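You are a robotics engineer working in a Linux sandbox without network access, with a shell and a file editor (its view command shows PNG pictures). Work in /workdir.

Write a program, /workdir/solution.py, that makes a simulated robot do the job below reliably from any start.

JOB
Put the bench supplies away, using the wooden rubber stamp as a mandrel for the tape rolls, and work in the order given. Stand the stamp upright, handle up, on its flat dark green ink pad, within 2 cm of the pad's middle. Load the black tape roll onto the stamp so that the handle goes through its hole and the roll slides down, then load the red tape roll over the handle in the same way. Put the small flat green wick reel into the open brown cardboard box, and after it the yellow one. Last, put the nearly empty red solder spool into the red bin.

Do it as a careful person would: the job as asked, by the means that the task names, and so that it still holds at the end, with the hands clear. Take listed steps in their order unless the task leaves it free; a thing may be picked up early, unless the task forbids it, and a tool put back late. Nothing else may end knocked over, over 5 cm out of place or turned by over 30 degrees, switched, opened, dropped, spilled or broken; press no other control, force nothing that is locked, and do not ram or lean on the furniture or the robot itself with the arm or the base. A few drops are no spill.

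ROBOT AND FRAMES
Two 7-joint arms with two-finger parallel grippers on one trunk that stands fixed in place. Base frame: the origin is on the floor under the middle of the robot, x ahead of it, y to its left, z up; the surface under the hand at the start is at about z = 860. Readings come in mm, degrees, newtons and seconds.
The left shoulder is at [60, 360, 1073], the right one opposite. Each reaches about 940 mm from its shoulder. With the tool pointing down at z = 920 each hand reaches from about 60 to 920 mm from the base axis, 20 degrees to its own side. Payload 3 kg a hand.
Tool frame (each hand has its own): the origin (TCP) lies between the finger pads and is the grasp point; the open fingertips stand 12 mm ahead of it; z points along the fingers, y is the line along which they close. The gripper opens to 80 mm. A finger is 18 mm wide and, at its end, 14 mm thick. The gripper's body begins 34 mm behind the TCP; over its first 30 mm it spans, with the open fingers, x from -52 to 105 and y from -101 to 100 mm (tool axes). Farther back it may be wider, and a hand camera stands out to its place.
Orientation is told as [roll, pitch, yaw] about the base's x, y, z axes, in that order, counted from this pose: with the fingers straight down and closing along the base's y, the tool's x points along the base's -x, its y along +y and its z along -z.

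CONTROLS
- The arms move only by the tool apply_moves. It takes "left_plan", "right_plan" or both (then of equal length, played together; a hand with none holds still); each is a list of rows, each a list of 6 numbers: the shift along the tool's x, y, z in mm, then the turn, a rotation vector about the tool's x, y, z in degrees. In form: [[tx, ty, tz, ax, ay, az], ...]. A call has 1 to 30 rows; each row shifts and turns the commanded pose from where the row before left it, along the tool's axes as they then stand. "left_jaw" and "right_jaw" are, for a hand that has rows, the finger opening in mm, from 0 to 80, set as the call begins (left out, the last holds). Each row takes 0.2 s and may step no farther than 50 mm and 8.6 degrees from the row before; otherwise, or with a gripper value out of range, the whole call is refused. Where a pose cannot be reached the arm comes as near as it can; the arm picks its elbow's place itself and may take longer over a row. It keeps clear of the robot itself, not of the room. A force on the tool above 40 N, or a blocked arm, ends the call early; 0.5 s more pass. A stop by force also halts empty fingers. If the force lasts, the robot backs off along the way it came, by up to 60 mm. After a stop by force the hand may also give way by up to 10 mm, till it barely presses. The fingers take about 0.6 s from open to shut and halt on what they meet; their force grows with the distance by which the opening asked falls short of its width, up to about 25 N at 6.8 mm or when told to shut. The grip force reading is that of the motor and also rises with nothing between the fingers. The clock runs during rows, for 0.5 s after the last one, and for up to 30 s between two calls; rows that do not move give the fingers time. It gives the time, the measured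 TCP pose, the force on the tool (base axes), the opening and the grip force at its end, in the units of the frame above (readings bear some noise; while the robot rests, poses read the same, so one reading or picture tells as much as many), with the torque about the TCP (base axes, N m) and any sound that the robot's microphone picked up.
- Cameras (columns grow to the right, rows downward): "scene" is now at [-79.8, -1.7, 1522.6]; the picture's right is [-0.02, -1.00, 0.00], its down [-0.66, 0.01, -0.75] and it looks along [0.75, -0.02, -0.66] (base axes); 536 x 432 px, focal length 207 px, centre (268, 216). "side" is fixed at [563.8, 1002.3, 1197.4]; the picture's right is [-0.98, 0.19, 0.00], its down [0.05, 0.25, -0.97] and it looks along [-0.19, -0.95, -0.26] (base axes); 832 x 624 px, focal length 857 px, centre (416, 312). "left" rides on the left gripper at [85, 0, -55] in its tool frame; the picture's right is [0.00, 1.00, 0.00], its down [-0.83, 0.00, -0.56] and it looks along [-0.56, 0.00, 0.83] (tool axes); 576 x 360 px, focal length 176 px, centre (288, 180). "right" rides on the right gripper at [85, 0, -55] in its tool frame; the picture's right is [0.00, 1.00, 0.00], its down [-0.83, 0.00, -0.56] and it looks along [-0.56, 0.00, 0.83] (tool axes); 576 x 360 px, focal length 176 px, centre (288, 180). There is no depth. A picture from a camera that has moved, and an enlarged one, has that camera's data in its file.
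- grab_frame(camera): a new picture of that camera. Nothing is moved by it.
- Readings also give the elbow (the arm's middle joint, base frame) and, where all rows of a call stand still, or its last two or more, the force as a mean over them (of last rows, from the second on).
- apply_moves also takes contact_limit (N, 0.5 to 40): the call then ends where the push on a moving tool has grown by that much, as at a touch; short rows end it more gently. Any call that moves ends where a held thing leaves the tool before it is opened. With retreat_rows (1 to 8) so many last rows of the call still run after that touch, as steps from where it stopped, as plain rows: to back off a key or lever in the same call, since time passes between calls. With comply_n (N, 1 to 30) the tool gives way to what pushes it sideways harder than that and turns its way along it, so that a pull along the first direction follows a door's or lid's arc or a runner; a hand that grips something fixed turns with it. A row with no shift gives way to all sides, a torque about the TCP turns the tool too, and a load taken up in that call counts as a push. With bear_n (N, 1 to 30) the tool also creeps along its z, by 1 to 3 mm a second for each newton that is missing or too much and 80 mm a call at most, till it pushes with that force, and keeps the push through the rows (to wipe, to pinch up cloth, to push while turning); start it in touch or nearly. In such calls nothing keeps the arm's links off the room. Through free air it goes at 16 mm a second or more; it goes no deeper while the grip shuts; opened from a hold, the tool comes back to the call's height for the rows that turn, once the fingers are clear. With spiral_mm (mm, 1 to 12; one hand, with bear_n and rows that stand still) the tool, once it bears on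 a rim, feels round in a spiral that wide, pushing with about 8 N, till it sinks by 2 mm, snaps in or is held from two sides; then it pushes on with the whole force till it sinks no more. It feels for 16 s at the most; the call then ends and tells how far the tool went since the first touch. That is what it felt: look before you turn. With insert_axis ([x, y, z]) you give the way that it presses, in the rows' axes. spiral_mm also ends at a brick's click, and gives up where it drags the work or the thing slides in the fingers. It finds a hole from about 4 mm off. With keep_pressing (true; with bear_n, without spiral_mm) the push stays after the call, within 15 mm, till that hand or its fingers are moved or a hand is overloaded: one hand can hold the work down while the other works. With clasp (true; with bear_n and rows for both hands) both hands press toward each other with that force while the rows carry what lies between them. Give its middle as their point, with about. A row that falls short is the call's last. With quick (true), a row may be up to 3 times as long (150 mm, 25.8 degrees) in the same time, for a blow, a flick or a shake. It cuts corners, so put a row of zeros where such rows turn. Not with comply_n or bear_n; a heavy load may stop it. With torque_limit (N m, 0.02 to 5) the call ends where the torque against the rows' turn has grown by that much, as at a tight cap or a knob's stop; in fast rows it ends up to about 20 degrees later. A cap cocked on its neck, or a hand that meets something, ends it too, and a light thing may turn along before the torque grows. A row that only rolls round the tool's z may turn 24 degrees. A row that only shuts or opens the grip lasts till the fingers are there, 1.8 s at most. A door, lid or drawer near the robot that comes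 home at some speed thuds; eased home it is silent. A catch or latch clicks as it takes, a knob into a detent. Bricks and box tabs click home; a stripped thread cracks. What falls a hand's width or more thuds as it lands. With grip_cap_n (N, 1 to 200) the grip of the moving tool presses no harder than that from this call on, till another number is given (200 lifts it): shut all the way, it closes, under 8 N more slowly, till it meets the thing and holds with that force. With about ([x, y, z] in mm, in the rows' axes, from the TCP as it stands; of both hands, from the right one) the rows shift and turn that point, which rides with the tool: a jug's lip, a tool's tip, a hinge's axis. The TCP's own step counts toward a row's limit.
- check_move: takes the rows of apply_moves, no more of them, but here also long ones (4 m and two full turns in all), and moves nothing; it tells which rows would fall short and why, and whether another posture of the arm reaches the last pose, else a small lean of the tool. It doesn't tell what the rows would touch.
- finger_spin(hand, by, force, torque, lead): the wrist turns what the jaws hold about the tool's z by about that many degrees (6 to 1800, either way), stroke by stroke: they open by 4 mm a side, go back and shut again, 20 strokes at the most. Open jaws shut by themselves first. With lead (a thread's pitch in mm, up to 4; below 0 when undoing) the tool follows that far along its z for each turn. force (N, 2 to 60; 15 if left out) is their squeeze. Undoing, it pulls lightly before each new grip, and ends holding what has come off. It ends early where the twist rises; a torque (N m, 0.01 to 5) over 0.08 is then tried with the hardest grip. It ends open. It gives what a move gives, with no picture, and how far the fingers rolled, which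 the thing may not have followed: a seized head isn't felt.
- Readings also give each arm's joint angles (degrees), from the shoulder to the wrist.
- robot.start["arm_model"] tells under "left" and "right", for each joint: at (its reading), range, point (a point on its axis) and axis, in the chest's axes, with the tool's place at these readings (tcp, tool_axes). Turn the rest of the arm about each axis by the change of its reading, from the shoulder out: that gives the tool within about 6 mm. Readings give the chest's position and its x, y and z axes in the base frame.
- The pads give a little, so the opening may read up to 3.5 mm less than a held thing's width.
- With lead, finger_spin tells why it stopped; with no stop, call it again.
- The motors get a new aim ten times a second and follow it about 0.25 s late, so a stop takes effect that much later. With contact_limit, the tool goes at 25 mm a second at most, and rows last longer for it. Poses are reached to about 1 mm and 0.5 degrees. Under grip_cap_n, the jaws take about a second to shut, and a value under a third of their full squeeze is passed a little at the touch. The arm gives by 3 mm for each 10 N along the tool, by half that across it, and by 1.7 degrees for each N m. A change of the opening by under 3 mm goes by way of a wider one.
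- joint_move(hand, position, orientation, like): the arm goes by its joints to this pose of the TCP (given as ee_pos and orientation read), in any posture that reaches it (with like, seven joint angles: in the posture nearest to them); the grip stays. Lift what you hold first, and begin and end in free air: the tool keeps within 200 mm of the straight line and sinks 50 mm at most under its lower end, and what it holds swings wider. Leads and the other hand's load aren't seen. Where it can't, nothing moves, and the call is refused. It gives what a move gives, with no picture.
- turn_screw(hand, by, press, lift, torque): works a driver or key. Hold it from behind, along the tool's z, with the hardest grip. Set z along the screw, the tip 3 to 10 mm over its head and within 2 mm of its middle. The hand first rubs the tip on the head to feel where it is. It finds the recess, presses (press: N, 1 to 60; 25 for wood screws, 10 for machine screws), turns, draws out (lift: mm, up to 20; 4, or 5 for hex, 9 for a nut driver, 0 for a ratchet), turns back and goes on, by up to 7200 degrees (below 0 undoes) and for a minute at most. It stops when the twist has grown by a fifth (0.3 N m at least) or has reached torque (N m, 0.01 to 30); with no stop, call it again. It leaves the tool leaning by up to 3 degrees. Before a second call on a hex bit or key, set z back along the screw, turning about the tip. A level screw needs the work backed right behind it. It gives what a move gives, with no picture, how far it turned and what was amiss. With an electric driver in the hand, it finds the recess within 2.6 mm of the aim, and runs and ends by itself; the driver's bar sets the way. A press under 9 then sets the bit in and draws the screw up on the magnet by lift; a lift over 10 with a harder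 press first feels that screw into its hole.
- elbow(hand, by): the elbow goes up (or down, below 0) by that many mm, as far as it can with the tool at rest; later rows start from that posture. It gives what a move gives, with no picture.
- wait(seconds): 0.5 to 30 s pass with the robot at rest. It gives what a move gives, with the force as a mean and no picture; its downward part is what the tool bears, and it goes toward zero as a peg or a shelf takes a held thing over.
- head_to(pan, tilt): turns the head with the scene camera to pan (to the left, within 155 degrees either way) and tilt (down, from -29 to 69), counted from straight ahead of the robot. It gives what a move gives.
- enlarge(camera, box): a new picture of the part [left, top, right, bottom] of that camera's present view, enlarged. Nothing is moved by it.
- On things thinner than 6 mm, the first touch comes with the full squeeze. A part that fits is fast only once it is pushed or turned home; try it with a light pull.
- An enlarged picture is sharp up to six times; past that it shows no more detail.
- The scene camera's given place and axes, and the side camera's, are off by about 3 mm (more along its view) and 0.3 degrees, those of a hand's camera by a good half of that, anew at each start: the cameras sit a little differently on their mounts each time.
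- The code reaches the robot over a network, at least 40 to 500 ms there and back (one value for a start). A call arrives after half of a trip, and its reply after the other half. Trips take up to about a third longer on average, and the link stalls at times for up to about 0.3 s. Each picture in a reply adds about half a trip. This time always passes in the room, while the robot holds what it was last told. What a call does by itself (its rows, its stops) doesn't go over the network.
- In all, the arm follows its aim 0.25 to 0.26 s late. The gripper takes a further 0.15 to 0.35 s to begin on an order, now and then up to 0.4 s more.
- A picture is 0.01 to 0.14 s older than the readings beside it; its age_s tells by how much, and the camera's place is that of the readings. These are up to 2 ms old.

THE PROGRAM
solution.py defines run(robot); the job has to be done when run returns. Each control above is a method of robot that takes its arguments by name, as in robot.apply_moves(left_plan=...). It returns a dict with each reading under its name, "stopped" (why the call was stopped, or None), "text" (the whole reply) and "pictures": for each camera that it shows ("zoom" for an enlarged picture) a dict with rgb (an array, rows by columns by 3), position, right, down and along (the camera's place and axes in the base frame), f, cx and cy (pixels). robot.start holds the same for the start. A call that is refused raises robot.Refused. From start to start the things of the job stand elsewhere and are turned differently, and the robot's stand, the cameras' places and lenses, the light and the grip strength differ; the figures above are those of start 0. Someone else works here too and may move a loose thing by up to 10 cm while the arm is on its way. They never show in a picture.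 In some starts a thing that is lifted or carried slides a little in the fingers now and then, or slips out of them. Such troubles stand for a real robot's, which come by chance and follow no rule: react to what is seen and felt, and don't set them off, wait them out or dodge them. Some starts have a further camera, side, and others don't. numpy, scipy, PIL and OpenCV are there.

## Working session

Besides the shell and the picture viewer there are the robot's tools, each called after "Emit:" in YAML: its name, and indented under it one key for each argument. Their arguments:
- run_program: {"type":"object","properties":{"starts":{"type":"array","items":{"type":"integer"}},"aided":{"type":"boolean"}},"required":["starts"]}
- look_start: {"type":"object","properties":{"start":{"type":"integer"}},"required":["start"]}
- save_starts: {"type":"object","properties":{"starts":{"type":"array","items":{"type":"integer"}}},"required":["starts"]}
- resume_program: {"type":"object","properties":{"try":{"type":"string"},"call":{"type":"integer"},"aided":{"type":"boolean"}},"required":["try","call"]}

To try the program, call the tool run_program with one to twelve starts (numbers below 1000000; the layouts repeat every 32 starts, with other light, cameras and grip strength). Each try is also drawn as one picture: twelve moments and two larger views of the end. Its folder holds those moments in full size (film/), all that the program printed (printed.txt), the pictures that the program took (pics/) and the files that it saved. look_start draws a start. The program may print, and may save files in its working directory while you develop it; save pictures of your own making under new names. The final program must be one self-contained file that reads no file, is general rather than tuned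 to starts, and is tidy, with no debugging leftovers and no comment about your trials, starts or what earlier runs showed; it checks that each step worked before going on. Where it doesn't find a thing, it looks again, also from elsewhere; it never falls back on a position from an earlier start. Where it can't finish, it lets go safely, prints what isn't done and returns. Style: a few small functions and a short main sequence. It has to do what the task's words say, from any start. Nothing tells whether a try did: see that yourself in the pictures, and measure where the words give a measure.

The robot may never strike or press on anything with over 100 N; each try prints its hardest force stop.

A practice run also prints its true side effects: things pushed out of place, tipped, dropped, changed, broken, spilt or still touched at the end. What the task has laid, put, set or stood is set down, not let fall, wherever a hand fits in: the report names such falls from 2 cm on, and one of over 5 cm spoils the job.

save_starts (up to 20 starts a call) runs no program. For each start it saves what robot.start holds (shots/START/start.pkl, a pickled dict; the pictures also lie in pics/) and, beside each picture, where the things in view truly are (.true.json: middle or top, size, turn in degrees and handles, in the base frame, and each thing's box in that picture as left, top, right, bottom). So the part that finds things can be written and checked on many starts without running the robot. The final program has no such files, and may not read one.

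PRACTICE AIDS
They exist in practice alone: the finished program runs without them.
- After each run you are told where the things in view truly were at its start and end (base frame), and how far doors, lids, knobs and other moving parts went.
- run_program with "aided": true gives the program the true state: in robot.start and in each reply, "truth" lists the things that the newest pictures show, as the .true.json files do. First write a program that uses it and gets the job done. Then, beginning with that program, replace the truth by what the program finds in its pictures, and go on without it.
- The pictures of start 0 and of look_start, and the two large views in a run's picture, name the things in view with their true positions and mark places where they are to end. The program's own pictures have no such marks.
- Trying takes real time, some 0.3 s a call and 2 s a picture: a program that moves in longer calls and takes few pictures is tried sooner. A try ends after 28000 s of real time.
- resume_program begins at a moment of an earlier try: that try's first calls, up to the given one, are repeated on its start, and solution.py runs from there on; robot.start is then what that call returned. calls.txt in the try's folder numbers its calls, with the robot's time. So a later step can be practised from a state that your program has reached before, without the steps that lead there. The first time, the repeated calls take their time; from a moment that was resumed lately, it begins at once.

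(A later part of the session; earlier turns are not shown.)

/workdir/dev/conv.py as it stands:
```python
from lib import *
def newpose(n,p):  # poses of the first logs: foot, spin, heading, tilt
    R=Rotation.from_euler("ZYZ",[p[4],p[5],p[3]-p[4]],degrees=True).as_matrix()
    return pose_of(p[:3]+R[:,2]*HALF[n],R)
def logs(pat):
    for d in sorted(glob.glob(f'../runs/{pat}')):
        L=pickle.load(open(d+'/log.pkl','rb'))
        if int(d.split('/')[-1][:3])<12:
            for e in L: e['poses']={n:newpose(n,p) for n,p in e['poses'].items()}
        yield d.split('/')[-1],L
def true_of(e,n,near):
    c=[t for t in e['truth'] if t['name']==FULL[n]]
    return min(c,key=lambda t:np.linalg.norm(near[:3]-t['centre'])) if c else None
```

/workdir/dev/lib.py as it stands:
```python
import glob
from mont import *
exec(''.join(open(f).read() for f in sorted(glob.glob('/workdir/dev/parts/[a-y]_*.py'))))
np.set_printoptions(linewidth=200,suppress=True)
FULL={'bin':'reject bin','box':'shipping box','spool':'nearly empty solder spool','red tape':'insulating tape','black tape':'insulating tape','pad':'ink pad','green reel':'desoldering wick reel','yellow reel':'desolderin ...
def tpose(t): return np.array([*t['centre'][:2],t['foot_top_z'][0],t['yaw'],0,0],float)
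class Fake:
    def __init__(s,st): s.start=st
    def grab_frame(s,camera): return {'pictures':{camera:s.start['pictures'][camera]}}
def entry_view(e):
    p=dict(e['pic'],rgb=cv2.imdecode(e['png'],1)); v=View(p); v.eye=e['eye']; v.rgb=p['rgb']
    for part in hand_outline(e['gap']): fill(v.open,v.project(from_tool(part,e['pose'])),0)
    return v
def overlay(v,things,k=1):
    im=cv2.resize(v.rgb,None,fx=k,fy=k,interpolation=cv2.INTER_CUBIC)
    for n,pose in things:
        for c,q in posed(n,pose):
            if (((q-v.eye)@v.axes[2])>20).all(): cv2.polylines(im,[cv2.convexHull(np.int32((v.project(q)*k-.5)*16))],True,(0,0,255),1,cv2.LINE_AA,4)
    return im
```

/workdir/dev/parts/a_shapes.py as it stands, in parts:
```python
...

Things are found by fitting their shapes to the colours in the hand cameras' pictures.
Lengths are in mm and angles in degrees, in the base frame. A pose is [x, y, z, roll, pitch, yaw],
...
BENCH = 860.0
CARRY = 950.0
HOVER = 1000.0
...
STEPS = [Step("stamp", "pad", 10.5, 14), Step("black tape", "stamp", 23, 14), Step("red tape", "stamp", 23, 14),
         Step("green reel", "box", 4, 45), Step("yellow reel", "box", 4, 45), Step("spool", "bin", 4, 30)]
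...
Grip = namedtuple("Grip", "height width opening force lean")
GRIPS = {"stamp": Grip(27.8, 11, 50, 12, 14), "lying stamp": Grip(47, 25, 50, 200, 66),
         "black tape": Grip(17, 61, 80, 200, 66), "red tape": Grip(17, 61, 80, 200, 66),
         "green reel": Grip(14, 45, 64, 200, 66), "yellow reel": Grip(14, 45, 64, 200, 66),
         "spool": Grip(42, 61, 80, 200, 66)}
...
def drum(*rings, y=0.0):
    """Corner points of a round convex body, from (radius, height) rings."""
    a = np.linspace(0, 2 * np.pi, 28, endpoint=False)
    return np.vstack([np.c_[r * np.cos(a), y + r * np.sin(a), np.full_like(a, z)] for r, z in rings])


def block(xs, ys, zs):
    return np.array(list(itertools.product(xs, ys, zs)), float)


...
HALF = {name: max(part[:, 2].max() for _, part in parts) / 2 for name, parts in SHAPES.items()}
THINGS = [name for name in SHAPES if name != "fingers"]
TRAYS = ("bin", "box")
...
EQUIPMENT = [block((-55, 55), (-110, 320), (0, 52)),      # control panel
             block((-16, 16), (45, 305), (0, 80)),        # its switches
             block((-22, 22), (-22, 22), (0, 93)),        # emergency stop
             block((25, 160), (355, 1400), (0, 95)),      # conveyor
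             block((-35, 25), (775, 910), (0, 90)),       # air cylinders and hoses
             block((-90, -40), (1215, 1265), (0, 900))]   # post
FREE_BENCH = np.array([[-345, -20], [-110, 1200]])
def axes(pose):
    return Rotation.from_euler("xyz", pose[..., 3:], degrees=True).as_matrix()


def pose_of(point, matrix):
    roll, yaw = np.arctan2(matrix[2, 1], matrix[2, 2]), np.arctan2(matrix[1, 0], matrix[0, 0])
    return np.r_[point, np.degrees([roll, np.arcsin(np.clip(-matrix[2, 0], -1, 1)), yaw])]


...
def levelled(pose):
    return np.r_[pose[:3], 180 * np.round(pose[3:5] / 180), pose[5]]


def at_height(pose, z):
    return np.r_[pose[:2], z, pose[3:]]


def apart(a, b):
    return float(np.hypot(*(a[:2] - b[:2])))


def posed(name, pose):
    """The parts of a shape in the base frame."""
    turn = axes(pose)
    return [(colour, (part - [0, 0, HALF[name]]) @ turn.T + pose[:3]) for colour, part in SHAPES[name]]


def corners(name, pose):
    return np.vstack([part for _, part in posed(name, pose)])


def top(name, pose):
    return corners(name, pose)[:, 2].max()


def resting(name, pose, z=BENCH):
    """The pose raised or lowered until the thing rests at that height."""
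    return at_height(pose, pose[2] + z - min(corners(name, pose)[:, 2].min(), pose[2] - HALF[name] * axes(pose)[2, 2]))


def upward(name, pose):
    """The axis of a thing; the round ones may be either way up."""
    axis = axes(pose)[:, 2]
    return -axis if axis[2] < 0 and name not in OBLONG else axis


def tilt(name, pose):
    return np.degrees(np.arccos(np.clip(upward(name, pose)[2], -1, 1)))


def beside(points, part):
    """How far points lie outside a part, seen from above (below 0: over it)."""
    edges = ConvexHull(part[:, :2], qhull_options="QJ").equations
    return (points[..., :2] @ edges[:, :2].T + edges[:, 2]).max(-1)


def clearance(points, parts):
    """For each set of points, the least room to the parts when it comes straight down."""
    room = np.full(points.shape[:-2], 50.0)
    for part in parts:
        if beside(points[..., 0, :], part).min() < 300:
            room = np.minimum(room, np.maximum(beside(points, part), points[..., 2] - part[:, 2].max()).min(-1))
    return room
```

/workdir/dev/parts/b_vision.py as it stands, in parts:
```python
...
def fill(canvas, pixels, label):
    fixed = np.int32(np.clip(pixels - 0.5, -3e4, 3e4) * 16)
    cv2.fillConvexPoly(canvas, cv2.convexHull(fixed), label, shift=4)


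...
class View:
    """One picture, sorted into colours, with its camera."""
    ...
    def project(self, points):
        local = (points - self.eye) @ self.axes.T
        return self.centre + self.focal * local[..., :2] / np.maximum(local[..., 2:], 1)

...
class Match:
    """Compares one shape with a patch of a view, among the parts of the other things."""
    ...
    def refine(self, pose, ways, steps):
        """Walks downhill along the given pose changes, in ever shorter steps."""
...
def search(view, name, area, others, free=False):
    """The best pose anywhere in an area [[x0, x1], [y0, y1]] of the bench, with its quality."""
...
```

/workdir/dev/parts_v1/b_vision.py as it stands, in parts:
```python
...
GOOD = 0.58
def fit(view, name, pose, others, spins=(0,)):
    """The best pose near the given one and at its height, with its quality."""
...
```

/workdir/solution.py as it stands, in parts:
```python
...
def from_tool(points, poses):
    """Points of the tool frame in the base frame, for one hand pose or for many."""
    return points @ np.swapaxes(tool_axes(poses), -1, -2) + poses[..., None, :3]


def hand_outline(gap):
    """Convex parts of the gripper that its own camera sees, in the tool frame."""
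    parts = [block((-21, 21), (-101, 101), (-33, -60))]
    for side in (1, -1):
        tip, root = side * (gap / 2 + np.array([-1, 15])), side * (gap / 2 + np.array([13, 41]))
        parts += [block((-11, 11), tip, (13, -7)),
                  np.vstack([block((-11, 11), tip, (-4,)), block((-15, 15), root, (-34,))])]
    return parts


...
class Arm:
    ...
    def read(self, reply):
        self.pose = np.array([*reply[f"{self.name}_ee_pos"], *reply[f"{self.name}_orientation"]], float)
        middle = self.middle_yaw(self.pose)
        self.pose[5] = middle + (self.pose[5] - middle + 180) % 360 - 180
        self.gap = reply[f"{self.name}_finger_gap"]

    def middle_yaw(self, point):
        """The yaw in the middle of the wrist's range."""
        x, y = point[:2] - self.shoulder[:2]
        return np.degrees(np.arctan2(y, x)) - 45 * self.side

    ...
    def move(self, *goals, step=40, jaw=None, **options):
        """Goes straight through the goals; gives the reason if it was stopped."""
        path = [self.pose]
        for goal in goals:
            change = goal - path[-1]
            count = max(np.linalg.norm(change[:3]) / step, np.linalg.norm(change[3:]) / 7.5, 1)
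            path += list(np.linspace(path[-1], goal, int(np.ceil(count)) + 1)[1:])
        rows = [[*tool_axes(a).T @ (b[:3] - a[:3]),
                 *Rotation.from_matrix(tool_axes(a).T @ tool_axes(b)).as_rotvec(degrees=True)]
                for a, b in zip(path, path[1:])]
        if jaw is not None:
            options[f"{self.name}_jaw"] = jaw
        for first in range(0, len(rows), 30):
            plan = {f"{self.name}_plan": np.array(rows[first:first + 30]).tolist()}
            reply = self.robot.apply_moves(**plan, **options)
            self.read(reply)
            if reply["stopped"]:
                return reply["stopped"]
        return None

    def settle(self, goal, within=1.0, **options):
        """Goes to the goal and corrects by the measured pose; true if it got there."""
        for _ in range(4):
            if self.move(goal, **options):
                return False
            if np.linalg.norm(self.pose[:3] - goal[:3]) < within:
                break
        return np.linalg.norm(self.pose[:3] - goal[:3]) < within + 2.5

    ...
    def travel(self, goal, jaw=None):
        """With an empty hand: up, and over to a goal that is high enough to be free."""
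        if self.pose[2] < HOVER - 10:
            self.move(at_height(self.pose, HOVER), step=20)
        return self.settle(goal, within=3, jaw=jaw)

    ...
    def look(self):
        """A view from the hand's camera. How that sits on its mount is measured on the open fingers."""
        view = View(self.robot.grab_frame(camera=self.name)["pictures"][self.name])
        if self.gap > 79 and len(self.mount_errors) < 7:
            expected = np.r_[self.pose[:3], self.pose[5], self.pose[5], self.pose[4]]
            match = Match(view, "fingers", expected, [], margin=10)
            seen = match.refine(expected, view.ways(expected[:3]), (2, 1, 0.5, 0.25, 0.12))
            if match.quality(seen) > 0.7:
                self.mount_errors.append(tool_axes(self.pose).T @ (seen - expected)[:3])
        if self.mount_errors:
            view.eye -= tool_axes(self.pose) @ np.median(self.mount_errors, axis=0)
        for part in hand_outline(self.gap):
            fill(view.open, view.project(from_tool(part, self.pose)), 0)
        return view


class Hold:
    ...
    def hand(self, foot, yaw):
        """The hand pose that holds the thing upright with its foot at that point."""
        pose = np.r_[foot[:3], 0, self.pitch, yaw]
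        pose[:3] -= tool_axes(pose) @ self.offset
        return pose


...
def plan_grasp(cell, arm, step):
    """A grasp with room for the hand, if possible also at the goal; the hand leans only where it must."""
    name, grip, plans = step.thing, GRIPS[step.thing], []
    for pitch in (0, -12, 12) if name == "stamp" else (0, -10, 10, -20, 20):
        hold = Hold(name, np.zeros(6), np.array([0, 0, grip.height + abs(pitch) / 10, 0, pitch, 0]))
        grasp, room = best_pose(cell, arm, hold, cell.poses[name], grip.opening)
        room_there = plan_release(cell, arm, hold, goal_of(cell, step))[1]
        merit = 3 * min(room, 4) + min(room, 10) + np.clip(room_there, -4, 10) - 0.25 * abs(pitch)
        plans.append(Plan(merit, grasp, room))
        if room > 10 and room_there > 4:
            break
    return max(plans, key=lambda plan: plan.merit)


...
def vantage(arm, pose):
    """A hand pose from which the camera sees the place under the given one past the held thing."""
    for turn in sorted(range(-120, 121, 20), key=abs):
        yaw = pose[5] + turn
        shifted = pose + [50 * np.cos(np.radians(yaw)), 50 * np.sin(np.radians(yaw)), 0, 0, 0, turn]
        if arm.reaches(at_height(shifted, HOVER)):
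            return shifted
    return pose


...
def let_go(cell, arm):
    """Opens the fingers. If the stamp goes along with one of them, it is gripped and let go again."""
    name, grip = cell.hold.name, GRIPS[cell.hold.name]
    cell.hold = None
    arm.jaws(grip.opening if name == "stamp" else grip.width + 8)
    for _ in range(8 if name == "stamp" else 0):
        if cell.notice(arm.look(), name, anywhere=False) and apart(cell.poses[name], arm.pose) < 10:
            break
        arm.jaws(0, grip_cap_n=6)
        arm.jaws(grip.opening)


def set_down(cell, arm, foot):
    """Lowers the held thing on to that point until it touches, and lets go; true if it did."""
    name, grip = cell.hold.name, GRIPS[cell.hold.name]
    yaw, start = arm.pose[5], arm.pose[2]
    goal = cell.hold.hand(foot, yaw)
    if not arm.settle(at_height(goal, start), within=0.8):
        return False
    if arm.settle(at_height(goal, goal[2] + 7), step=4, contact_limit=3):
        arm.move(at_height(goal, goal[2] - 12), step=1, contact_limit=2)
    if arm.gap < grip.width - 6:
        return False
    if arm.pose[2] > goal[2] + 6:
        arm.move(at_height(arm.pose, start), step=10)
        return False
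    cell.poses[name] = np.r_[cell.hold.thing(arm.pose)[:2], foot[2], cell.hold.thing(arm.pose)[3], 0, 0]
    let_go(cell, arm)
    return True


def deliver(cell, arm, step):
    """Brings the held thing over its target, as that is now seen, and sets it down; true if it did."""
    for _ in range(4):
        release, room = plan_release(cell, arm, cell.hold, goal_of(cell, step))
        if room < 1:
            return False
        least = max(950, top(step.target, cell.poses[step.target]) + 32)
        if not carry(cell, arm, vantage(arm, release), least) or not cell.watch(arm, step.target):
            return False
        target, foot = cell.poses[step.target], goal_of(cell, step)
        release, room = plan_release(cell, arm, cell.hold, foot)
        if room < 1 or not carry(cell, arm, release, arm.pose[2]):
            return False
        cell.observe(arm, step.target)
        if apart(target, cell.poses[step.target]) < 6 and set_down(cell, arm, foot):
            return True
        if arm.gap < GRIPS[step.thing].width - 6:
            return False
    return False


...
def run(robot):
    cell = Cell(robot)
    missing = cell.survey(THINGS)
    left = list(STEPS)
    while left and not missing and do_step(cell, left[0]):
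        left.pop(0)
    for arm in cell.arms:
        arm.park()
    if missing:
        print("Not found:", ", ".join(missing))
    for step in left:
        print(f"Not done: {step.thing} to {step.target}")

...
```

```bash
cd /workdir/dev; python - <<'E'
def sub(f,a,b):
    s=open(f).read(); assert s.count(a)==1,(f,a,s.count(a)); open(f,'w').write(s.replace(a,b))
sub('parts/a_shapes.py','''def resting(name, pose, z=BENCH):
    """The pose raised or lowered until the thing rests at that height."""
    return at_height(pose, pose[2] + z - min(corners(name, pose)[:, 2].min(), pose[2] - HALF[name] * axes(pose)[2, 2]))
''','''def bottom(name, pose):
    return min(corners(name, pose)[:, 2].min(), pose[2] - HALF[name] * axes(pose)[2, 2])


def resting(name, pose, z=BENCH):
    """The pose raised or lowered until the thing rests at that height."""
    return at_height(pose, pose[2] + z - bottom(name, pose))
''')
E
cat > parts/c_hand.py <<'E'


# ---------------------------------------------------------------- the arms

def tool_axes(pose):
    return axes(pose) @ np.diag([-1.0, 1, -1])


def from_tool(points, poses):
    """Points of the tool frame in the base frame, for one hand pose or for many."""
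    return points @ np.swapaxes(tool_axes(poses), -1, -2) + poses[..., None, :3]


def hand_outline(gap):
    """Convex parts of the gripper that its own camera sees, in the tool frame."""
    parts = [block((-21, 21), (-101, 101), (-33, -60))]
    for side in (1, -1):
        tip, root = side * (gap / 2 + np.array([-1, 15])), side * (gap / 2 + np.array([13, 41]))
        parts += [block((-11, 11), tip, (13, -7)),
                  np.vstack([block((-11, 11), tip, (-4,)), block((-15, 15), root, (-34,))])]
    return parts


def hand_underside(gap):
    """Points on all that the hand and wrist could touch with on their way down, in the tool frame."""
    faces = [block(np.linspace(-20, 20, 7), np.linspace(-101, 101, 35), (-34,)),
             block(np.linspace(-54, -30, 5), np.linspace(-21, 21, 7), (-42,)),
             block(np.linspace(72, 107, 7), np.linspace(-13, 13, 5), (-46,)),
             drum((55, -100), (130, -207))]
    for z, out in ((12, 0), (12, 5), (12, 10), (12, 14), (4, 14), (-4, 14), (-10, 18.5), (-16, 23), (-21, 26.5)):
        faces.append(block(np.linspace(-9, 9, 4), (gap / 2 + out, -gap / 2 - out), (z,)))
    return np.vstack(faces)


def over_bench(pose):
    return from_tool(hand_underside(80), pose)[:, 2].min() > BENCH


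class Arm:
    def __init__(self, robot, name):
        self.robot, self.name, self.side = robot, name, 1 if name == "left" else -1
        self.shoulder = np.array([60.0, 360 * self.side, 1073])
        self.mount_errors = []
        self.read(robot.start)

    def read(self, reply):
        self.pose = np.array([*reply[f"{self.name}_ee_pos"], *reply[f"{self.name}_orientation"]], float)
        middle = self.middle_yaw(self.pose)
        self.pose[5] = middle + (self.pose[5] - middle + 180) % 360 - 180
        self.gap = reply[f"{self.name}_finger_gap"]

    def middle_yaw(self, point):
        """The yaw in the middle of the wrist's range."""
        x, y = point[:2] - self.shoulder[:2]
        return np.degrees(np.arctan2(y, x)) - 45 * self.side

    def yaws(self, point):
        return self.middle_yaw(point) + np.arange(-144, 145, 4)

    def reaches(self, pose):
        along = tool_axes(pose)[:, 2]
        flange = pose[:3] - 207 * along - self.shoulder
        wrist = np.hypot(np.linalg.norm(np.cross(flange, along)) - 88, flange @ along)
        return wrist < 708 and abs(pose[5] - self.middle_yaw(pose)) < 146 and self.side * pose[1] > -260

    def move(self, *goals, step=40, jaw=None, **options):
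        """Goes straight through the goals; gives the reason if it was stopped."""
        path = [self.pose]
        for goal in goals:
            change = goal - path[-1]
            count = max(np.linalg.norm(change[:3]) / step, np.linalg.norm(change[3:]) / 7.5, 1)
            path += list(np.linspace(path[-1], goal, int(np.ceil(count)) + 1)[1:])
        rows = [[*tool_axes(a).T @ (b[:3] - a[:3]),
                 *Rotation.from_matrix(tool_axes(a).T @ tool_axes(b)).as_rotvec(degrees=True)]
                for a, b in zip(path, path[1:])]
        if jaw is not None:
            options[f"{self.name}_jaw"] = float(jaw)
        for first in range(0, len(rows), 30):
            plan = {f"{self.name}_plan": np.array(rows[first:first + 30]).tolist()}
            reply = self.robot.apply_moves(**plan, **options)
            self.read(reply)
            if reply["stopped"]:
                return reply["stopped"]
        return None

    def settle(self, goal, within=1.0, **options):
        """Goes to the goal and corrects by the measured pose; true if it got there."""
        for _ in range(4):
            if self.move(goal, **options):
                return False
            if np.linalg.norm(self.pose[:3] - goal[:3]) < within:
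                break
        return np.linalg.norm(self.pose[:3] - goal[:3]) < within + 2.5

    def jaws(self, opening, **options):
        return self.move(self.pose, self.pose, jaw=opening, **options)

    def travel(self, goal, jaw=None):
        """With an empty hand: up, and over to a goal that is high enough to be free."""
        if self.pose[2] < HOVER - 10:
            self.move(at_height(self.pose, HOVER), step=20)
        return self.settle(goal, within=3, jaw=jaw)

    def park(self):
        place = np.array([430.0, 480 * self.side, 1170, 0, 0, 0])
        if np.linalg.norm(self.pose - place) > 20:
            self.travel(place, jaw=80)

    def look(self):
        """A view from the hand's camera. How that sits on its mount is measured on the open fingers."""
        view = View(self.robot.grab_frame(camera=self.name)["pictures"][self.name])
        if self.gap > 79 and len(self.mount_errors) < 7:
            expected = np.r_[from_tool(np.array([[0, 0, 12 - HALF["fingers"]]]), self.pose)[0], self.pose[3:]]
            match = Match(view, "fingers", expected, [], margin=10)
            seen = match.refine(expected, view.ways(expected), (2, 1, 0.5, 0.25, 0.12))
            if match.quality(seen) > 0.7:
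                self.mount_errors.append(tool_axes(self.pose).T @ (seen - expected)[:3])
        if self.mount_errors:
            view.eye -= tool_axes(self.pose) @ np.median(self.mount_errors, axis=0)
        for part in hand_outline(self.gap):
            fill(view.open, view.project(from_tool(part, self.pose)), 0)
        return view


class Hold:
    """How a thing sits in a hand, centred and squared by the fingers."""

    def __init__(self, name, grip, thing, hand):
        self.name, self.grip = name, grip
        to_tool = tool_axes(hand).T
        self.offset = to_tool @ (thing[:3] - hand[:3]) * [1, 0, 1]
        x, _, z = to_tool @ upward(name, thing)
        self.pitch = np.degrees(np.arctan2(x, -z))  # of the hand, when the thing is upright
        upright = tool_axes(np.array([0, 0, 0, 0, self.pitch, 0]))
        self.turn = upright.T @ axes(levelled(pose_of(np.zeros(3), upright @ to_tool @ axes(thing))))

    def thing(self, hand):
        return pose_of(hand[:3] + tool_axes(hand) @ self.offset, tool_axes(hand) @ self.turn)

    def hands(self, foot, yaws):
        """Hand poses that stand the thing on that point, as upright as the bench lets the hand hold it."""
        for pitch in np.linspace(self.pitch, 0, 25):
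            thing = self.thing(np.array([0, 0, 0, 0, pitch, 0]))
            z = foot[2] - bottom(self.name, thing)
            if abs(pitch) < 22 or over_bench(np.array([0, 0, z, 0, pitch, 0])):
                break
        turns = zip(yaws, np.cos(np.radians(yaws)), np.sin(np.radians(yaws)))
        return [np.array([foot[0] - thing[0] * c, foot[1] - thing[0] * s, z, 0, pitch, yaw]) for yaw, c, s in turns]
E
cat > parts/d_cell.py <<'E'


# ---------------------------------------------------------------- what is known of the bench

LOOKOUTS = [(x, y, z) for x, z in ((520, 1170), (620, 1100), (480, 1060)) for y in (-380, -120, 380, 120)]


class Cell:
    """The arms, where the things are, what rests on what, and what is held."""

    def __init__(self, robot):
        self.robot = robot
        self.arms = [Arm(robot, "left"), Arm(robot, "right")]
        self.poses = {}
        self.support = {}
        self.hold = None
        self.missing = set(THINGS)  # to be looked for
        self.unsure = set()         # may lie in any way

    def riders(self, name):
        """The things that were put on or into this one, and those on them."""
        direct = [thing for thing, base in self.support.items() if base == name]
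        return direct + [rider for thing in direct for rider in self.riders(thing)]

    def parts(self, *but):
        return [part for name, pose in self.poses.items() if name not in but for part in posed(name, pose)]

    def obstacles(self, *but):
        corner = np.r_[self.poses["panel"][:2], BENCH]
        return [part for _, part in self.parts("panel", *but)] + [part + corner for part in EQUIPMENT]

    def obstacles_at(self, name, foot):
        """What the hand has to mind when it holds a thing with its foot there."""
        mandrel = ["stamp"] if apart(self.poses["stamp"], foot) < 14 else []
        return [part for part in self.obstacles(name, *mandrel) if part[:, 2].max() > foot[2] + 3]

    def area(self):
        return FREE_BENCH + self.poses["panel"][:2, None]

    def lose(self, name):
        self.support.pop(name, None)
        self.missing.add(name)
        if name in GRIPS:
            self.unsure.add(name)

    def notice(self, view, name, anywhere=True):
        """Takes a thing's pose from a view; true if it shows there."""
        old, riders, free = self.poses.get(name), self.riders(name), name in self.unsure
        pose, quality = (None, 0) if old is None else fit(view, name, [old], self.parts(name), free)
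        if quality < (0.8 if free else GOOD) and anywhere and name not in self.support:
            area = np.array([[550, 1000], [-900, -300]]) if name == "panel" else self.area()
            found = search(view, name, area, self.parts(name, *riders), free)
            pose, quality = max((pose, quality), found, key=lambda result: result[1])
        if quality < GOOD:
            return False
        self.poses[name] = pose
        self.missing.discard(name)
        if riders and apart(pose, old) > 8:
            for rider in riders:
                self.poses[rider] = self.poses[rider] + np.r_[(pose - old)[:2], 0, 0, 0, 0]
        return True

    def notice_held(self, view, arm):
        """Measures how the held thing sits in the fingers; true if it shows there."""
        name, pose = self.hold.name, self.hold.thing(arm.pose)
        x, y, _ = tool_axes(arm.pose).T
        deeper = view.ways(pose)[2][:3]
        ways = [np.r_[way, 0, 0, 0] for way in (np.cross(deeper / 2, y), deeper)] + [np.r_[0, 0, 0, 2 * y]]
        match = Match(view, name, pose, self.parts(name), margin=20)
        self.poses[name] = pose = match.refine(pose, [] if name == "stamp" else ways, (4, 2, 1, 0.5, 0.25))
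        if match.quality(pose) < GOOD:
            return False
        self.hold = Hold(name, self.hold.grip, pose, arm.pose)
        return True

    def observe(self, arm):
        """A view, with the held thing and the loose things nearby measured in it; none if the held one isn't seen."""
        view = arm.look()
        if self.hold and not self.notice_held(view, arm):
            return None
        for name in set(THINGS[1:]) - set(self.support) - self.unsure - {self.hold and self.hold.name}:
            if apart(self.poses[name], view.eye + 60 * view.axes[2]) < 200:
                self.notice(view, name, anywhere=False)
        return view

    def watch(self, arm, name):
        """Looks until a thing shows twice running at the same place; true if it does."""
        for _ in range(10):
            before = self.poses[name]
            view = self.observe(arm)
            if view is None:
                return False
            if not self.notice(view, name):
                self.lose(name)
                return False
            if apart(before, self.poses[name]) < 2.5:
                return True
        return False

    def stays(self, view, name, place):
        """True if a thing, or one that rests on it, still shows at its place."""
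        for thing in [name] + self.riders(name):
            pose, quality = fit(view, thing, [self.poses[thing]], self.parts(thing))
            if quality > GOOD and apart(pose, place if thing == name else self.poses[thing]) < 6:
                return True
        return False

    def survey(self):
        """Looks for the missing things: near their last places, then all over the bench; true once all have shown."""
        last = [self.poses[name] for name in THINGS if name in self.missing and name in self.poses]
        for x, y, z in [(min(pose[0], 700) + 20, pose[1], 1030) for pose in last] + LOOKOUTS:
            if not self.missing:
                break
            arm = self.take(self.arms[int(y < 0)])
            arm.travel(np.array([x, y, z, 0, 0, 0.0]), jaw=80)
            view = arm.look()
            for name in THINGS:
                if name in self.missing and (name == "panel" or "panel" in self.poses):
                    self.notice(view, name)
        return not self.missing

    def take(self, arm):
        """Makes room for one arm by parking the other."""
        self.arms[arm is self.arms[0]].park()
        return arm
E
cat > parts/e_job.py <<'E'


# ---------------------------------------------------------------- planning

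Plan = namedtuple("Plan", "merit grip grasp room")


def foot_of(cell, name):
    return np.r_[cell.poses[name][:2], bottom(name, cell.poses[name])]


def goal_of(cell, step):
    """Where the step's thing is to have its foot: in the target's middle, on top of what is there already."""
    tops = [top(name, cell.poses[name]) for name in cell.riders(step.target) if name != step.thing]
    return np.r_[cell.poses[step.target][:2], max(tops + [BENCH + step.height])]


def placed(cell, step):
    """True if the step's thing, as last seen, is where the step wants it."""
    pose, target = cell.poses[step.thing], cell.poses[step.target]
    over = bottom(step.thing, pose) - goal_of(cell, step)[2]
    if step.target in TRAYS:
        return beside(pose, posed(step.target, target)[0][1]) < -5 and over < 15
    return apart(pose, target) < step.slack and tilt(step.thing, pose) < 15 and abs(over) < 7


def roomiest(arm, poses, gap, obstacles):
    """Of some hand poses, the one in reach that has the most room, and that room."""
    poses = np.array([pose for pose in poses if arm.reaches(pose) and arm.reaches(at_height(pose, HOVER))])
    if not len(poses):
        return None, -100.0
    room = clearance(from_tool(hand_underside(gap), poses), obstacles)
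    best = np.argmax(np.minimum(room, 12) + 0.02 * room - 0.01 * np.abs(poses[:, 5]))
    return poses[best], room[best]


def plan_release(cell, arm, hold, foot):
    return roomiest(arm, hold.hands(foot, arm.yaws(foot)), hold.grip.width + 8, cell.obstacles_at(hold.name, foot))


def plan_delivery(cell, arm, hold, step):
    """The hand pose at the step's goal and its room. A thing held at a steep angle has to be gripped anew."""
    return plan_release(cell, arm, hold, goal_of(cell, step)) if abs(hold.pitch) < 25 else (None, -100.0)


def grasps(arm, name, pose, grip, pitch):
    """Hand poses of that pitch that close across the thing's axis."""
    axis = upward(name, pose)
    point = pose[:3] + (grip.height - HALF[name]) * axis
    point[2] = max(point[2], BENCH + 14) + abs(pitch) / 10
    poses = [np.r_[point, 0, pitch, yaw] for yaw in arm.yaws(point)]
    along = -axis @ tool_axes(np.array(poses))
    fits = (np.abs(along[:, 1]) < 0.15) & (along[:, 2] > np.cos(np.radians(grip.lean)))
    return list(itertools.compress(poses, fits)) if over_bench(poses[0]) else []


def plan_grasp(cell, arm, step):
    """A grasp with room for the hand, if possible also at the goal; the hand leans only where it must."""
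    name, pose = step.thing, cell.poses[step.thing]
    usual = GRIPS["lying stamp" if name == "stamp" and tilt(name, pose) > 20 else name]
    obstacles, best = cell.obstacles_at(name, foot_of(cell, name)), Plan(-1000, usual, None, -100.0)
    for grip in (usual, usual._replace(opening=usual.width + (28 if name == "stamp" else 9))):
        for pitch in (0, -10, 10, -20, 20, -30, 30, -45, 45):
            grasp, room = roomiest(arm, grasps(arm, name, pose, grip, pitch), grip.opening, obstacles)
            if grasp is None:
                continue
            hold = Hold(name, grip, pose, grasp)
            room_there = plan_delivery(cell, arm, hold, step)[1]
            askew = abs(hold.pitch - hold.hands(np.array([0, 0, BENCH]), [0])[0][4])
            merit = 3 * min(room, 4) + min(room, 10) + np.clip(room_there, -4, 10) - abs(hold.pitch) / 4 - askew / 2
            best = max(best, Plan(merit, grip, grasp, room), key=lambda plan: plan.merit)
            if room > 10 and room_there > 4:
                return best
        if best.room > 2:
            break
    return best


def choose_arm(cell, step):
    def merit(arm):
        stretch = max(apart(arm.shoulder, cell.poses[name]) for name in (step.thing, step.target))
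        return plan_grasp(cell, arm, step).merit - stretch / 40

    return max(cell.arms, key=merit)


def free_spots(cell, arm, near):
    """Clear places on the bench for the held thing, first those close to the given point."""
    (x0, x1), (y0, y1) = cell.area()
    spots = block(np.arange(x0 + 60, x1, 20), np.arange(y0, y1, 20), (BENCH,))
    spots = spots[[apart(spot, arm.shoulder) < 750 and arm.side * spot[1] > -200 for spot in spots]]
    room = np.min([beside(spots, part) for part in cell.obstacles(cell.hold.name)], axis=0)
    return spots[np.argsort(0.1 * np.hypot(*(spots - near[:3]).T[:2]) - np.minimum(room, 75))[:30]]


def vantage(arm, pose):
    """A hand pose from which the camera sees the place under the given one past the held thing."""
    for turn in sorted(range(-120, 121, 20), key=abs):
        yaw = pose[5] + turn
        shifted = pose + [50 * np.cos(np.radians(yaw)), 50 * np.sin(np.radians(yaw)), 0, 0, 0, turn]
        if arm.reaches(at_height(shifted, HOVER)):
            return shifted
    return pose


# ---------------------------------------------------------------- handling

def approach(cell, arm, name, grasp):
    """Comes down on a thing by stages, checking at each that it is still there; true once the fingers are round it."""
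    for final in (False, True):
        before = cell.poses[name]
        if not final:
            arrived = arm.settle(at_height(grasp, top(name, before) + 25), contact_limit=None)
        else:
            arrived = arm.settle(grasp, step=5, contact_limit=6) or arm.pose[2] < grasp[2] + 3
        if not arrived or not cell.watch(arm, name) or apart(before, cell.poses[name]) > 5:
            return False
        grasp = grasp + np.r_[(cell.poses[name] - before)[:3], 0, 0, 0]
        grasp[2] = max(grasp[2], BENCH + 14 + abs(grasp[4]) / 10)
    return True


def pick(cell, arm, step):
    """Looks at the step's thing from above, plans the grasp and takes it; true once it is gripped."""
    name, plan = step.thing, plan_grasp(cell, arm, step)
    if plan.grasp is None or not arm.travel(at_height(plan.grasp, HOVER), jaw=80) or not cell.watch(arm, name):
        return False
    _, grip, grasp, room = plan_grasp(cell, arm, step)
    if room < 1 or not arm.travel(at_height(grasp, HOVER), jaw=grip.opening) or not approach(cell, arm, name, grasp):
        return False
    if arm.jaws(0, grip_cap_n=grip.force) or abs(arm.gap - grip.width) > 5:
        arm.jaws(grip.opening)
        cell.lose(name)
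        return False
    cell.hold = Hold(name, grip, cell.poses[name], arm.pose)
    return True


def slipped(cell, arm):
    return arm.gap < cell.hold.grip.width - 6


def carry(cell, arm, goal):
    """Takes the held thing to over the goal, clear of the things on the way; true if it gets there."""
    name = cell.hold.name
    load = (corners(name, cell.hold.thing(arm.pose)) - arm.pose[:3]) @ tool_axes(arm.pose)
    outline = np.vstack([hand_underside(arm.gap), load])
    route = from_tool(outline, np.linspace(at_height(arm.pose, 0), at_height(goal, 0), 40)).reshape(-1, 3)
    height = max(goal[2], BENCH + 20 - route[:, 2].min())
    for part in cell.obstacles(name)[:-1]:
        height = max(height, part[:, 2].max() + 12 - route[beside(route, part) < 15, 2].min(initial=np.inf))
    if height > arm.pose[2] + 3 and arm.move(at_height(arm.pose, height), step=15):
        return False
    return arm.settle(at_height(goal, height), within=2, step=30)


def let_go(cell, arm):
    """Opens the fingers. If the stamp goes along with one of them, it is gripped and let go again."""
    name, grip = cell.hold.name, cell.hold.grip
    cell.hold = None
    arm.jaws(grip.opening if name == "stamp" else grip.width + 8)
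    for _ in range(8 if name == "stamp" and grip.width < 20 else 0):
        if cell.notice(arm.look(), name, anywhere=False) and apart(cell.poses[name], arm.pose) < 10:
            break
        arm.jaws(0, grip_cap_n=6)
        arm.jaws(grip.opening)


def set_down(cell, arm, foot, depth=12):
    """Lowers the held thing on to that point until it touches, and lets go; true if it did."""
    name, start = cell.hold.name, arm.pose[2]
    goal = cell.hold.hands(foot, [arm.pose[5]])[0]
    if not arm.settle(at_height(goal, start), within=0.8):
        return False
    if arm.settle(at_height(goal, min(goal[2] + 7, start)), step=4, contact_limit=3):
        arm.move(at_height(goal, goal[2] - depth), step=1, contact_limit=2)
    if slipped(cell, arm):
        return False
    if arm.pose[2] > goal[2] + 6:
        arm.move(at_height(arm.pose, start), step=10)
        return False
    pose = cell.hold.thing(arm.pose)
    floor = bottom(name, pose) if bottom(name, pose) < foot[2] - 5 else foot[2]
    cell.poses[name] = resting(name, levelled(pose), floor)
    cell.unsure.discard(name)
    let_go(cell, arm)
    return True


def deliver(cell, arm, step):
    """Brings the held thing over its target, as that is now seen, and sets it down; true if it did."""
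    if placed(cell, step) and abs(cell.hold.pitch) < 25:
        goal = cell.hold.hands(goal_of(cell, step), [arm.pose[5]])[0]
        arm.move(at_height(arm.pose, max(arm.pose[2], goal[2]) + 4), step=4)
        return set_down(cell, arm, goal_of(cell, step))
    for tries_left in reversed(range(4)):
        release, room = plan_delivery(cell, arm, cell.hold, step)
        if room < 1:
            return False
        height = max(CARRY, top(step.target, cell.poses[step.target]) + 32)
        if not carry(cell, arm, at_height(vantage(arm, release), height)) or not cell.watch(arm, step.target):
            return False
        if step.target == "stamp" and not placed(cell, STEPS[0]):
            cell.lose("stamp")
            return False
        target, foot = cell.poses[step.target], goal_of(cell, step)
        release, room = plan_delivery(cell, arm, cell.hold, step)
        if room < 1 or not carry(cell, arm, at_height(release, arm.pose[2])):
            return False
        view = cell.observe(arm)
        ready = view is not None and (cell.stays(view, step.target, target) or not tries_left)
        if ready and set_down(cell, arm, foot, depth=foot[2] - BENCH - step.height + 12):
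            return True
        if slipped(cell, arm):
            return False
    return False


def put_aside(cell, arm, near):
    """Frees the hand: sets the held thing down on the open bench, or notes that it has slipped out."""
    name = cell.hold.name
    for spot in free_spots(cell, arm, near):
        if slipped(cell, arm):
            break
        release, room = plan_release(cell, arm, cell.hold, spot)
        askew = room > 2 and abs(release[4] - cell.hold.pitch) > 3
        if room > 2 and carry(cell, arm, release) and set_down(cell, arm, spot):
            if askew:
                cell.lose(name)
            return
    cell.poses[name] = resting(name, levelled(cell.hold.thing(arm.pose)))
    cell.lose(name)
    cell.hold = None
    arm.jaws(max(arm.gap + 8, 30))


def check(cell, arm, step):
    """Looks from above whether the thing rests where the step wants it, and if so counts the step as done."""
    arm.travel(at_height(arm.pose, HOVER))
    cell.support[step.thing] = step.target
    view = arm.look()
    seen = cell.notice(view, step.thing)
    cell.notice(view, step.target, anywhere=False)
    if not (seen and placed(cell, step)):
        cell.lose(step.thing)


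def make_room(cell, step):
    """Puts aside the loose thing that is nearest to the step's own."""
    loose = [other for other in STEPS
             if other != step and (other.thing not in cell.support or other.thing in cell.riders(step.thing))]
    other = min(loose, key=lambda other: apart(cell.poses[other.thing], cell.poses[step.thing]), default=None)
    if other is not None:
        arm = cell.take(choose_arm(cell, other))
        if pick(cell, arm, other):
            cell.support.pop(other.thing, None)
            put_aside(cell, arm, arm.pose)


def attempt(cell, step):
    """One try at a step."""
    arm = cell.take(choose_arm(cell, step))
    if pick(cell, arm, step):
        if deliver(cell, arm, step):
            check(cell, arm, step)
        else:
            put_aside(cell, arm, (cell.poses[step.thing] + cell.poses[step.target]) / 2)
    elif not cell.missing and all(plan_grasp(cell, arm, step).room < 1 for arm in cell.arms):
        if placed(cell, step):
            cell.support[step.thing] = step.target
        else:
            make_room(cell, step)


def open_steps(cell):
    return [step for step in STEPS if step.thing not in cell.support]


def run(robot):
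    cell = Cell(robot)
    for _ in range(40):
        if not open_steps(cell) or not cell.survey():
            break
        attempt(cell, open_steps(cell)[0])
    for arm in cell.arms:
        arm.park()
    if cell.missing:
        print("Not found:", ", ".join(sorted(cell.missing)))
    for step in open_steps(cell):
        print(f"Not done: {step.thing} to {step.target}")
E
sed -i 's/, contact_limit=None)/)/' parts/e_job.py
cat > t_fit.py <<'E'
from conv import *
import collections,time
R=collections.defaultdict(list); t0=time.process_time()
for run,L in logs('010_*'):
    for i,e in enumerate(L):
        v=None
        for n in ('black tape','red tape','green reel','yellow reel','spool','stamp'):
            if n not in e['poses']: continue
            p=e['poses'][n]
            if e['held']==n:
                t=true_of(e,n,e['pose'])
                if t is None or n=='stamp': continue
                v=v or entry_view(e)
                c=Cell.__new__(Cell); c.poses=dict(e['poses']); 
                a=Arm.__new__(Arm); a.pose=e['pose']
                c.hold=Hold(n,None,np.r_[np.array(t['centre'])+[1.5,1.5,1.5],0,0,0],e['pose'])
                ok=c.notice_held(v,a); d=tool_axes(e['pose']).T@(c.poses[n][:3]-t['centre'])
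                R[n,'held'].append([*d,tilt(n,c.poses[n]),ok,0]); continue
            if n in e['support'] or apart(p,e['pose'])>12 or e['held']: continue
            t=true_of(e,n,p)
            if t is None or apart(p,np.array(t['centre']))>10: continue
            v=v or entry_view(e)
            others=[x for k,q in e['poses'].items() if k!=n for x in posed(k,q)]
            lvl='hover' if e['pose'][2]>990 else 'mid' if e['pose'][2]>top(n,p)+15 else 'low'
            for free in (False,True):
                q,qu=fit(v,n,[p+[2,-2,3*free,5*free,0,0]],others,free)
                d=tool_axes(e['pose']*[1,1,1,0,0,1]).T@(q[:3]-t['centre'])
                R[n,lvl+('F' if free else '')].append([*d,tilt(n,q),qu,0])
for k in sorted(R):
    a=np.array(R[k],float); print(f'{k[0]:12s}{k[1]:7s} n{len(a):3d} mean',a[:,:4].mean(0).round(1),'maxabs',np.abs(a[:,:4]).max(0).round(1),'q min/med',a[:,4].min().round(2),np.median(a[:,4]).round(2))
print(time.process_time()-t0)
E
python t_fit.py
```

```text
black tape  held    n 20 mean [-1.1 -0.  -0.3  1.5] maxabs [3.2 0.6 2.8 4. ] q min/med 1.0 1.0
black tape  hover   n 16 mean [ 0.2  0.1 -0.5  0. ] maxabs [1.8 0.8 0.5 0. ] q min/med 0.73 0.79
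black tape  hoverF  n 16 mean [-0.1 -0.1 -2.2 11.4] maxabs [ 3.1  1.4  7.5 32.9] q min/med 0.69 0.78
black tape  low     n 12 mean [-0.6  0.  -0.5  0. ] maxabs [3.5 0.7 0.5 0. ] q min/med 0.63 0.77
black tape  lowF    n 12 mean [ 3.2  0.  -2.9  4. ] maxabs [ 9.6  0.9  6.7 12. ] q min/med 0.58 0.84
black tape  mid     n 12 mean [-0.1 -0.1 -0.5  0. ] maxabs [2.2 0.5 0.5 0. ] q min/med 0.75 0.83
black tape  midF    n 12 mean [ 1.9 -0.2 -3.3  3.3] maxabs [ 5.1  1.2 12.5 19.5] q min/med 0.51 0.84
green reel  held    n 24 mean [-1.5  0.   0.2  0.5] maxabs [3.  1.1 1.5 2. ] q min/med 1.0 1.0
green reel  hover   n 10 mean [-0.7 -0.3 -0.5  0. ] maxabs [1.2 0.8 0.5 0. ] q min/med 0.75 0.86
green reel  hoverF  n 10 mean [-0.9 -0.3  0.1  1.4] maxabs [2.3 0.8 3.4 2.5] q min/med 0.76 0.86
green reel  low     n 10 mean [-1.4 -0.2 -0.5  0. ] maxabs [1.8 1.1 0.5 0. ] q min/med 0.78 0.88
green reel  lowF    n 10 mean [-2.1 -0.2  2.6  8.1] maxabs [ 3.2  1.1  6.5 16.9] q min/med 0.69 0.75
green reel  mid     n 10 mean [-1.  -0.2 -0.5  0. ] maxabs [1.6 1.  0.5 0. ] q min/med 0.87 0.89
green reel  midF    n 10 mean [-1.2 -0.1  0.1  3.1] maxabs [ 2.4  1.4  6.1 17.1] q min/med 0.66 0.89
red tape    held    n 32 mean [-0.6  0.  -0.4  0.3] maxabs [1.9 0.8 1.3 1. ] q min/med 1.0 1.0
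red tape    hover   n 11 mean [-0.4 -0.  -0.5  0. ] maxabs [1.  0.5 0.5 0. ] q min/med 0.89 0.9
red tape    hoverF  n 11 mean [-1.6 -0.4  0.6 14.5] maxabs [ 2.5  1.   1.8 28.8] q min/med 0.77 0.8
red tape    low     n 10 mean [-1.  -0.2 -0.5  0. ] maxabs [1.7 0.6 0.5 0. ] q min/med 0.88 0.93
red tape    lowF    n 10 mean [-0.5 -0.2 -0.9  0.2] maxabs [0.9 0.6 1.2 0.6] q min/med 0.89 0.94
red tape    mid     n 10 mean [-0.8 -0.1 -0.5  0. ] maxabs [1.2 0.3 0.5 0. ] q min/med 0.93 0.93
red tape    midF    n 10 mean [-0.5 -0.2 -0.8  0.3] maxabs [0.9 0.4 1.2 0.6] q min/med 0.93 0.93
spool       held    n 28 mean [ 0.4  0.  -1.2  0.7] maxabs [7.9 0.8 5.1 4. ] q min/med 1.0 1.0
spool       hover   n 15 mean [-0.6 -0.2 -0.   0. ] maxabs [1.  0.5 0.  0. ] q min/med 0.86 0.9
spool       hoverF  n 15 mean [-0.4 -0.2 -0.5  0.7] maxabs [1.2 0.6 1.8 1.1] q min/med 0.87 0.9
spool       low     n 10 mean [-1.1 -0.1 -0.   0. ] maxabs [1.5 0.4 0.  0. ] q min/med 0.88 0.91
spool       lowF    n 10 mean [-0.5 -0.1 -0.6  0.4] maxabs [0.7 0.3 1.2 1. ] q min/med 0.9 0.91
spool       mid     n 10 mean [-0.8 -0.1 -0.   0. ] maxabs [1.1 0.3 0.  0. ] q min/med 0.89 0.92
spool       midF    n 10 mean [-0.5 -0.  -0.4  0.4] maxabs [1.  0.3 1.2 1.1] q min/med 0.9 0.92
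stamp       hover   n 10 mean [-0.5 -0.1  0.   0. ] maxabs [1.8 0.5 0.  0. ] q min/med 0.92 0.94
stamp       hoverF  n 10 mean [-3.3 -0.1  5.6  2.4] maxabs [5.5 0.6 9.1 5.2] q min/med 0.94 0.95
stamp       low     n 20 mean [-2.   0.1 -0.2  0. ] maxabs [4.6 0.8 0.5 0. ] q min/med 0.92 0.95
stamp       lowF    n 20 mean [-2.   0.  -0.3  2.9] maxabs [3.9 0.9 2.5 4.9] q min/med 0.94 0.97
stamp       mid     n 10 mean [-0.8 -0.1  0.   0. ] maxabs [1.5 0.7 0.  0. ] q min/med 0.93 0.95
stamp       midF    n 10 mean [-2.5 -0.   1.8  1.7] maxabs [5.1 0.6 3.6 3.5] q min/med 0.95 0.96
yellow reel held    n 23 mean [-0.6  0.1 -0.5  0.8] maxabs [3.3 1.  2.  2.5] q min/med 1.0 1.0
yellow reel hover   n 13 mean [-0.4 -0.1 -0.5  0. ] maxabs [0.9 0.8 0.5 0. ] q min/med 0.81 0.86
yellow reel hoverF  n 13 mean [ 0.3 -0.1 -2.3  1.5] maxabs [1.2 0.6 3.8 2.7] q min/med 0.82 0.86
yellow reel low     n 10 mean [-1.  -0.1 -0.5  0. ] maxabs [1.5 0.8 0.5 0. ] q min/med 0.87 0.9
yellow reel lowF    n 10 mean [-0.5 -0.1  0.4  5. ] maxabs [ 1.4  0.8  4.5 16.4] q min/med 0.67 0.88
yellow reel mid     n 10 mean [-0.9 -0.1 -0.5  0. ] maxabs [1.5 0.8 0.5 0. ] q min/med 0.88 0.9
yellow reel midF    n 10 mean [-0.2 -0.1 -0.8  2.4] maxabs [ 1.   0.8  4.1 16.1] q min/med 0.66 0.9
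107.437621094
```

```bash
cd /workdir/dev; ls; ls parts parts_v1; wc -l parts/*; cat build.sh
```

```text
E.pkl
aided1.py
build.sh
common.py
conv.py
events.py
exp.py
fix.py
lib.py
m1.png
m2.png
m3.png
mont.py
parts
parts_v1
show.py
showlog.py
stats.py
stress.py
t1.py
t_cal.py
t_close.py
t_dims.py
t_fit.py
t_free.py
t_glob.py
t_panel.py
t_plan.py
t_stamp.py
t_tune.py
worlds.pkl
parts:
a_shapes.py
b_vision.py
c_hand.py
d_cell.py
e_job.py
z_debug.py

parts_v1:
a_shapes.py
b_vision.py
c_hand.py
d_cell.py
e_job.py
z_debug.py
  171 parts/a_shapes.py
  171 parts/b_vision.py
  148 parts/c_hand.py
  125 parts/d_cell.py
  290 parts/e_job.py
   80 parts/z_debug.py
  985 total
#!/bin/bash
cd /workdir/dev
if [ "$1" = final ]; then cat parts/[a-y]_*.py > ../solution.py; else cat parts/[a-z]_*.py > ../solution.py; fi
python -c "import ast;ast.parse(open('/workdir/solution.py').read())" && wc -l ../solution.py
```

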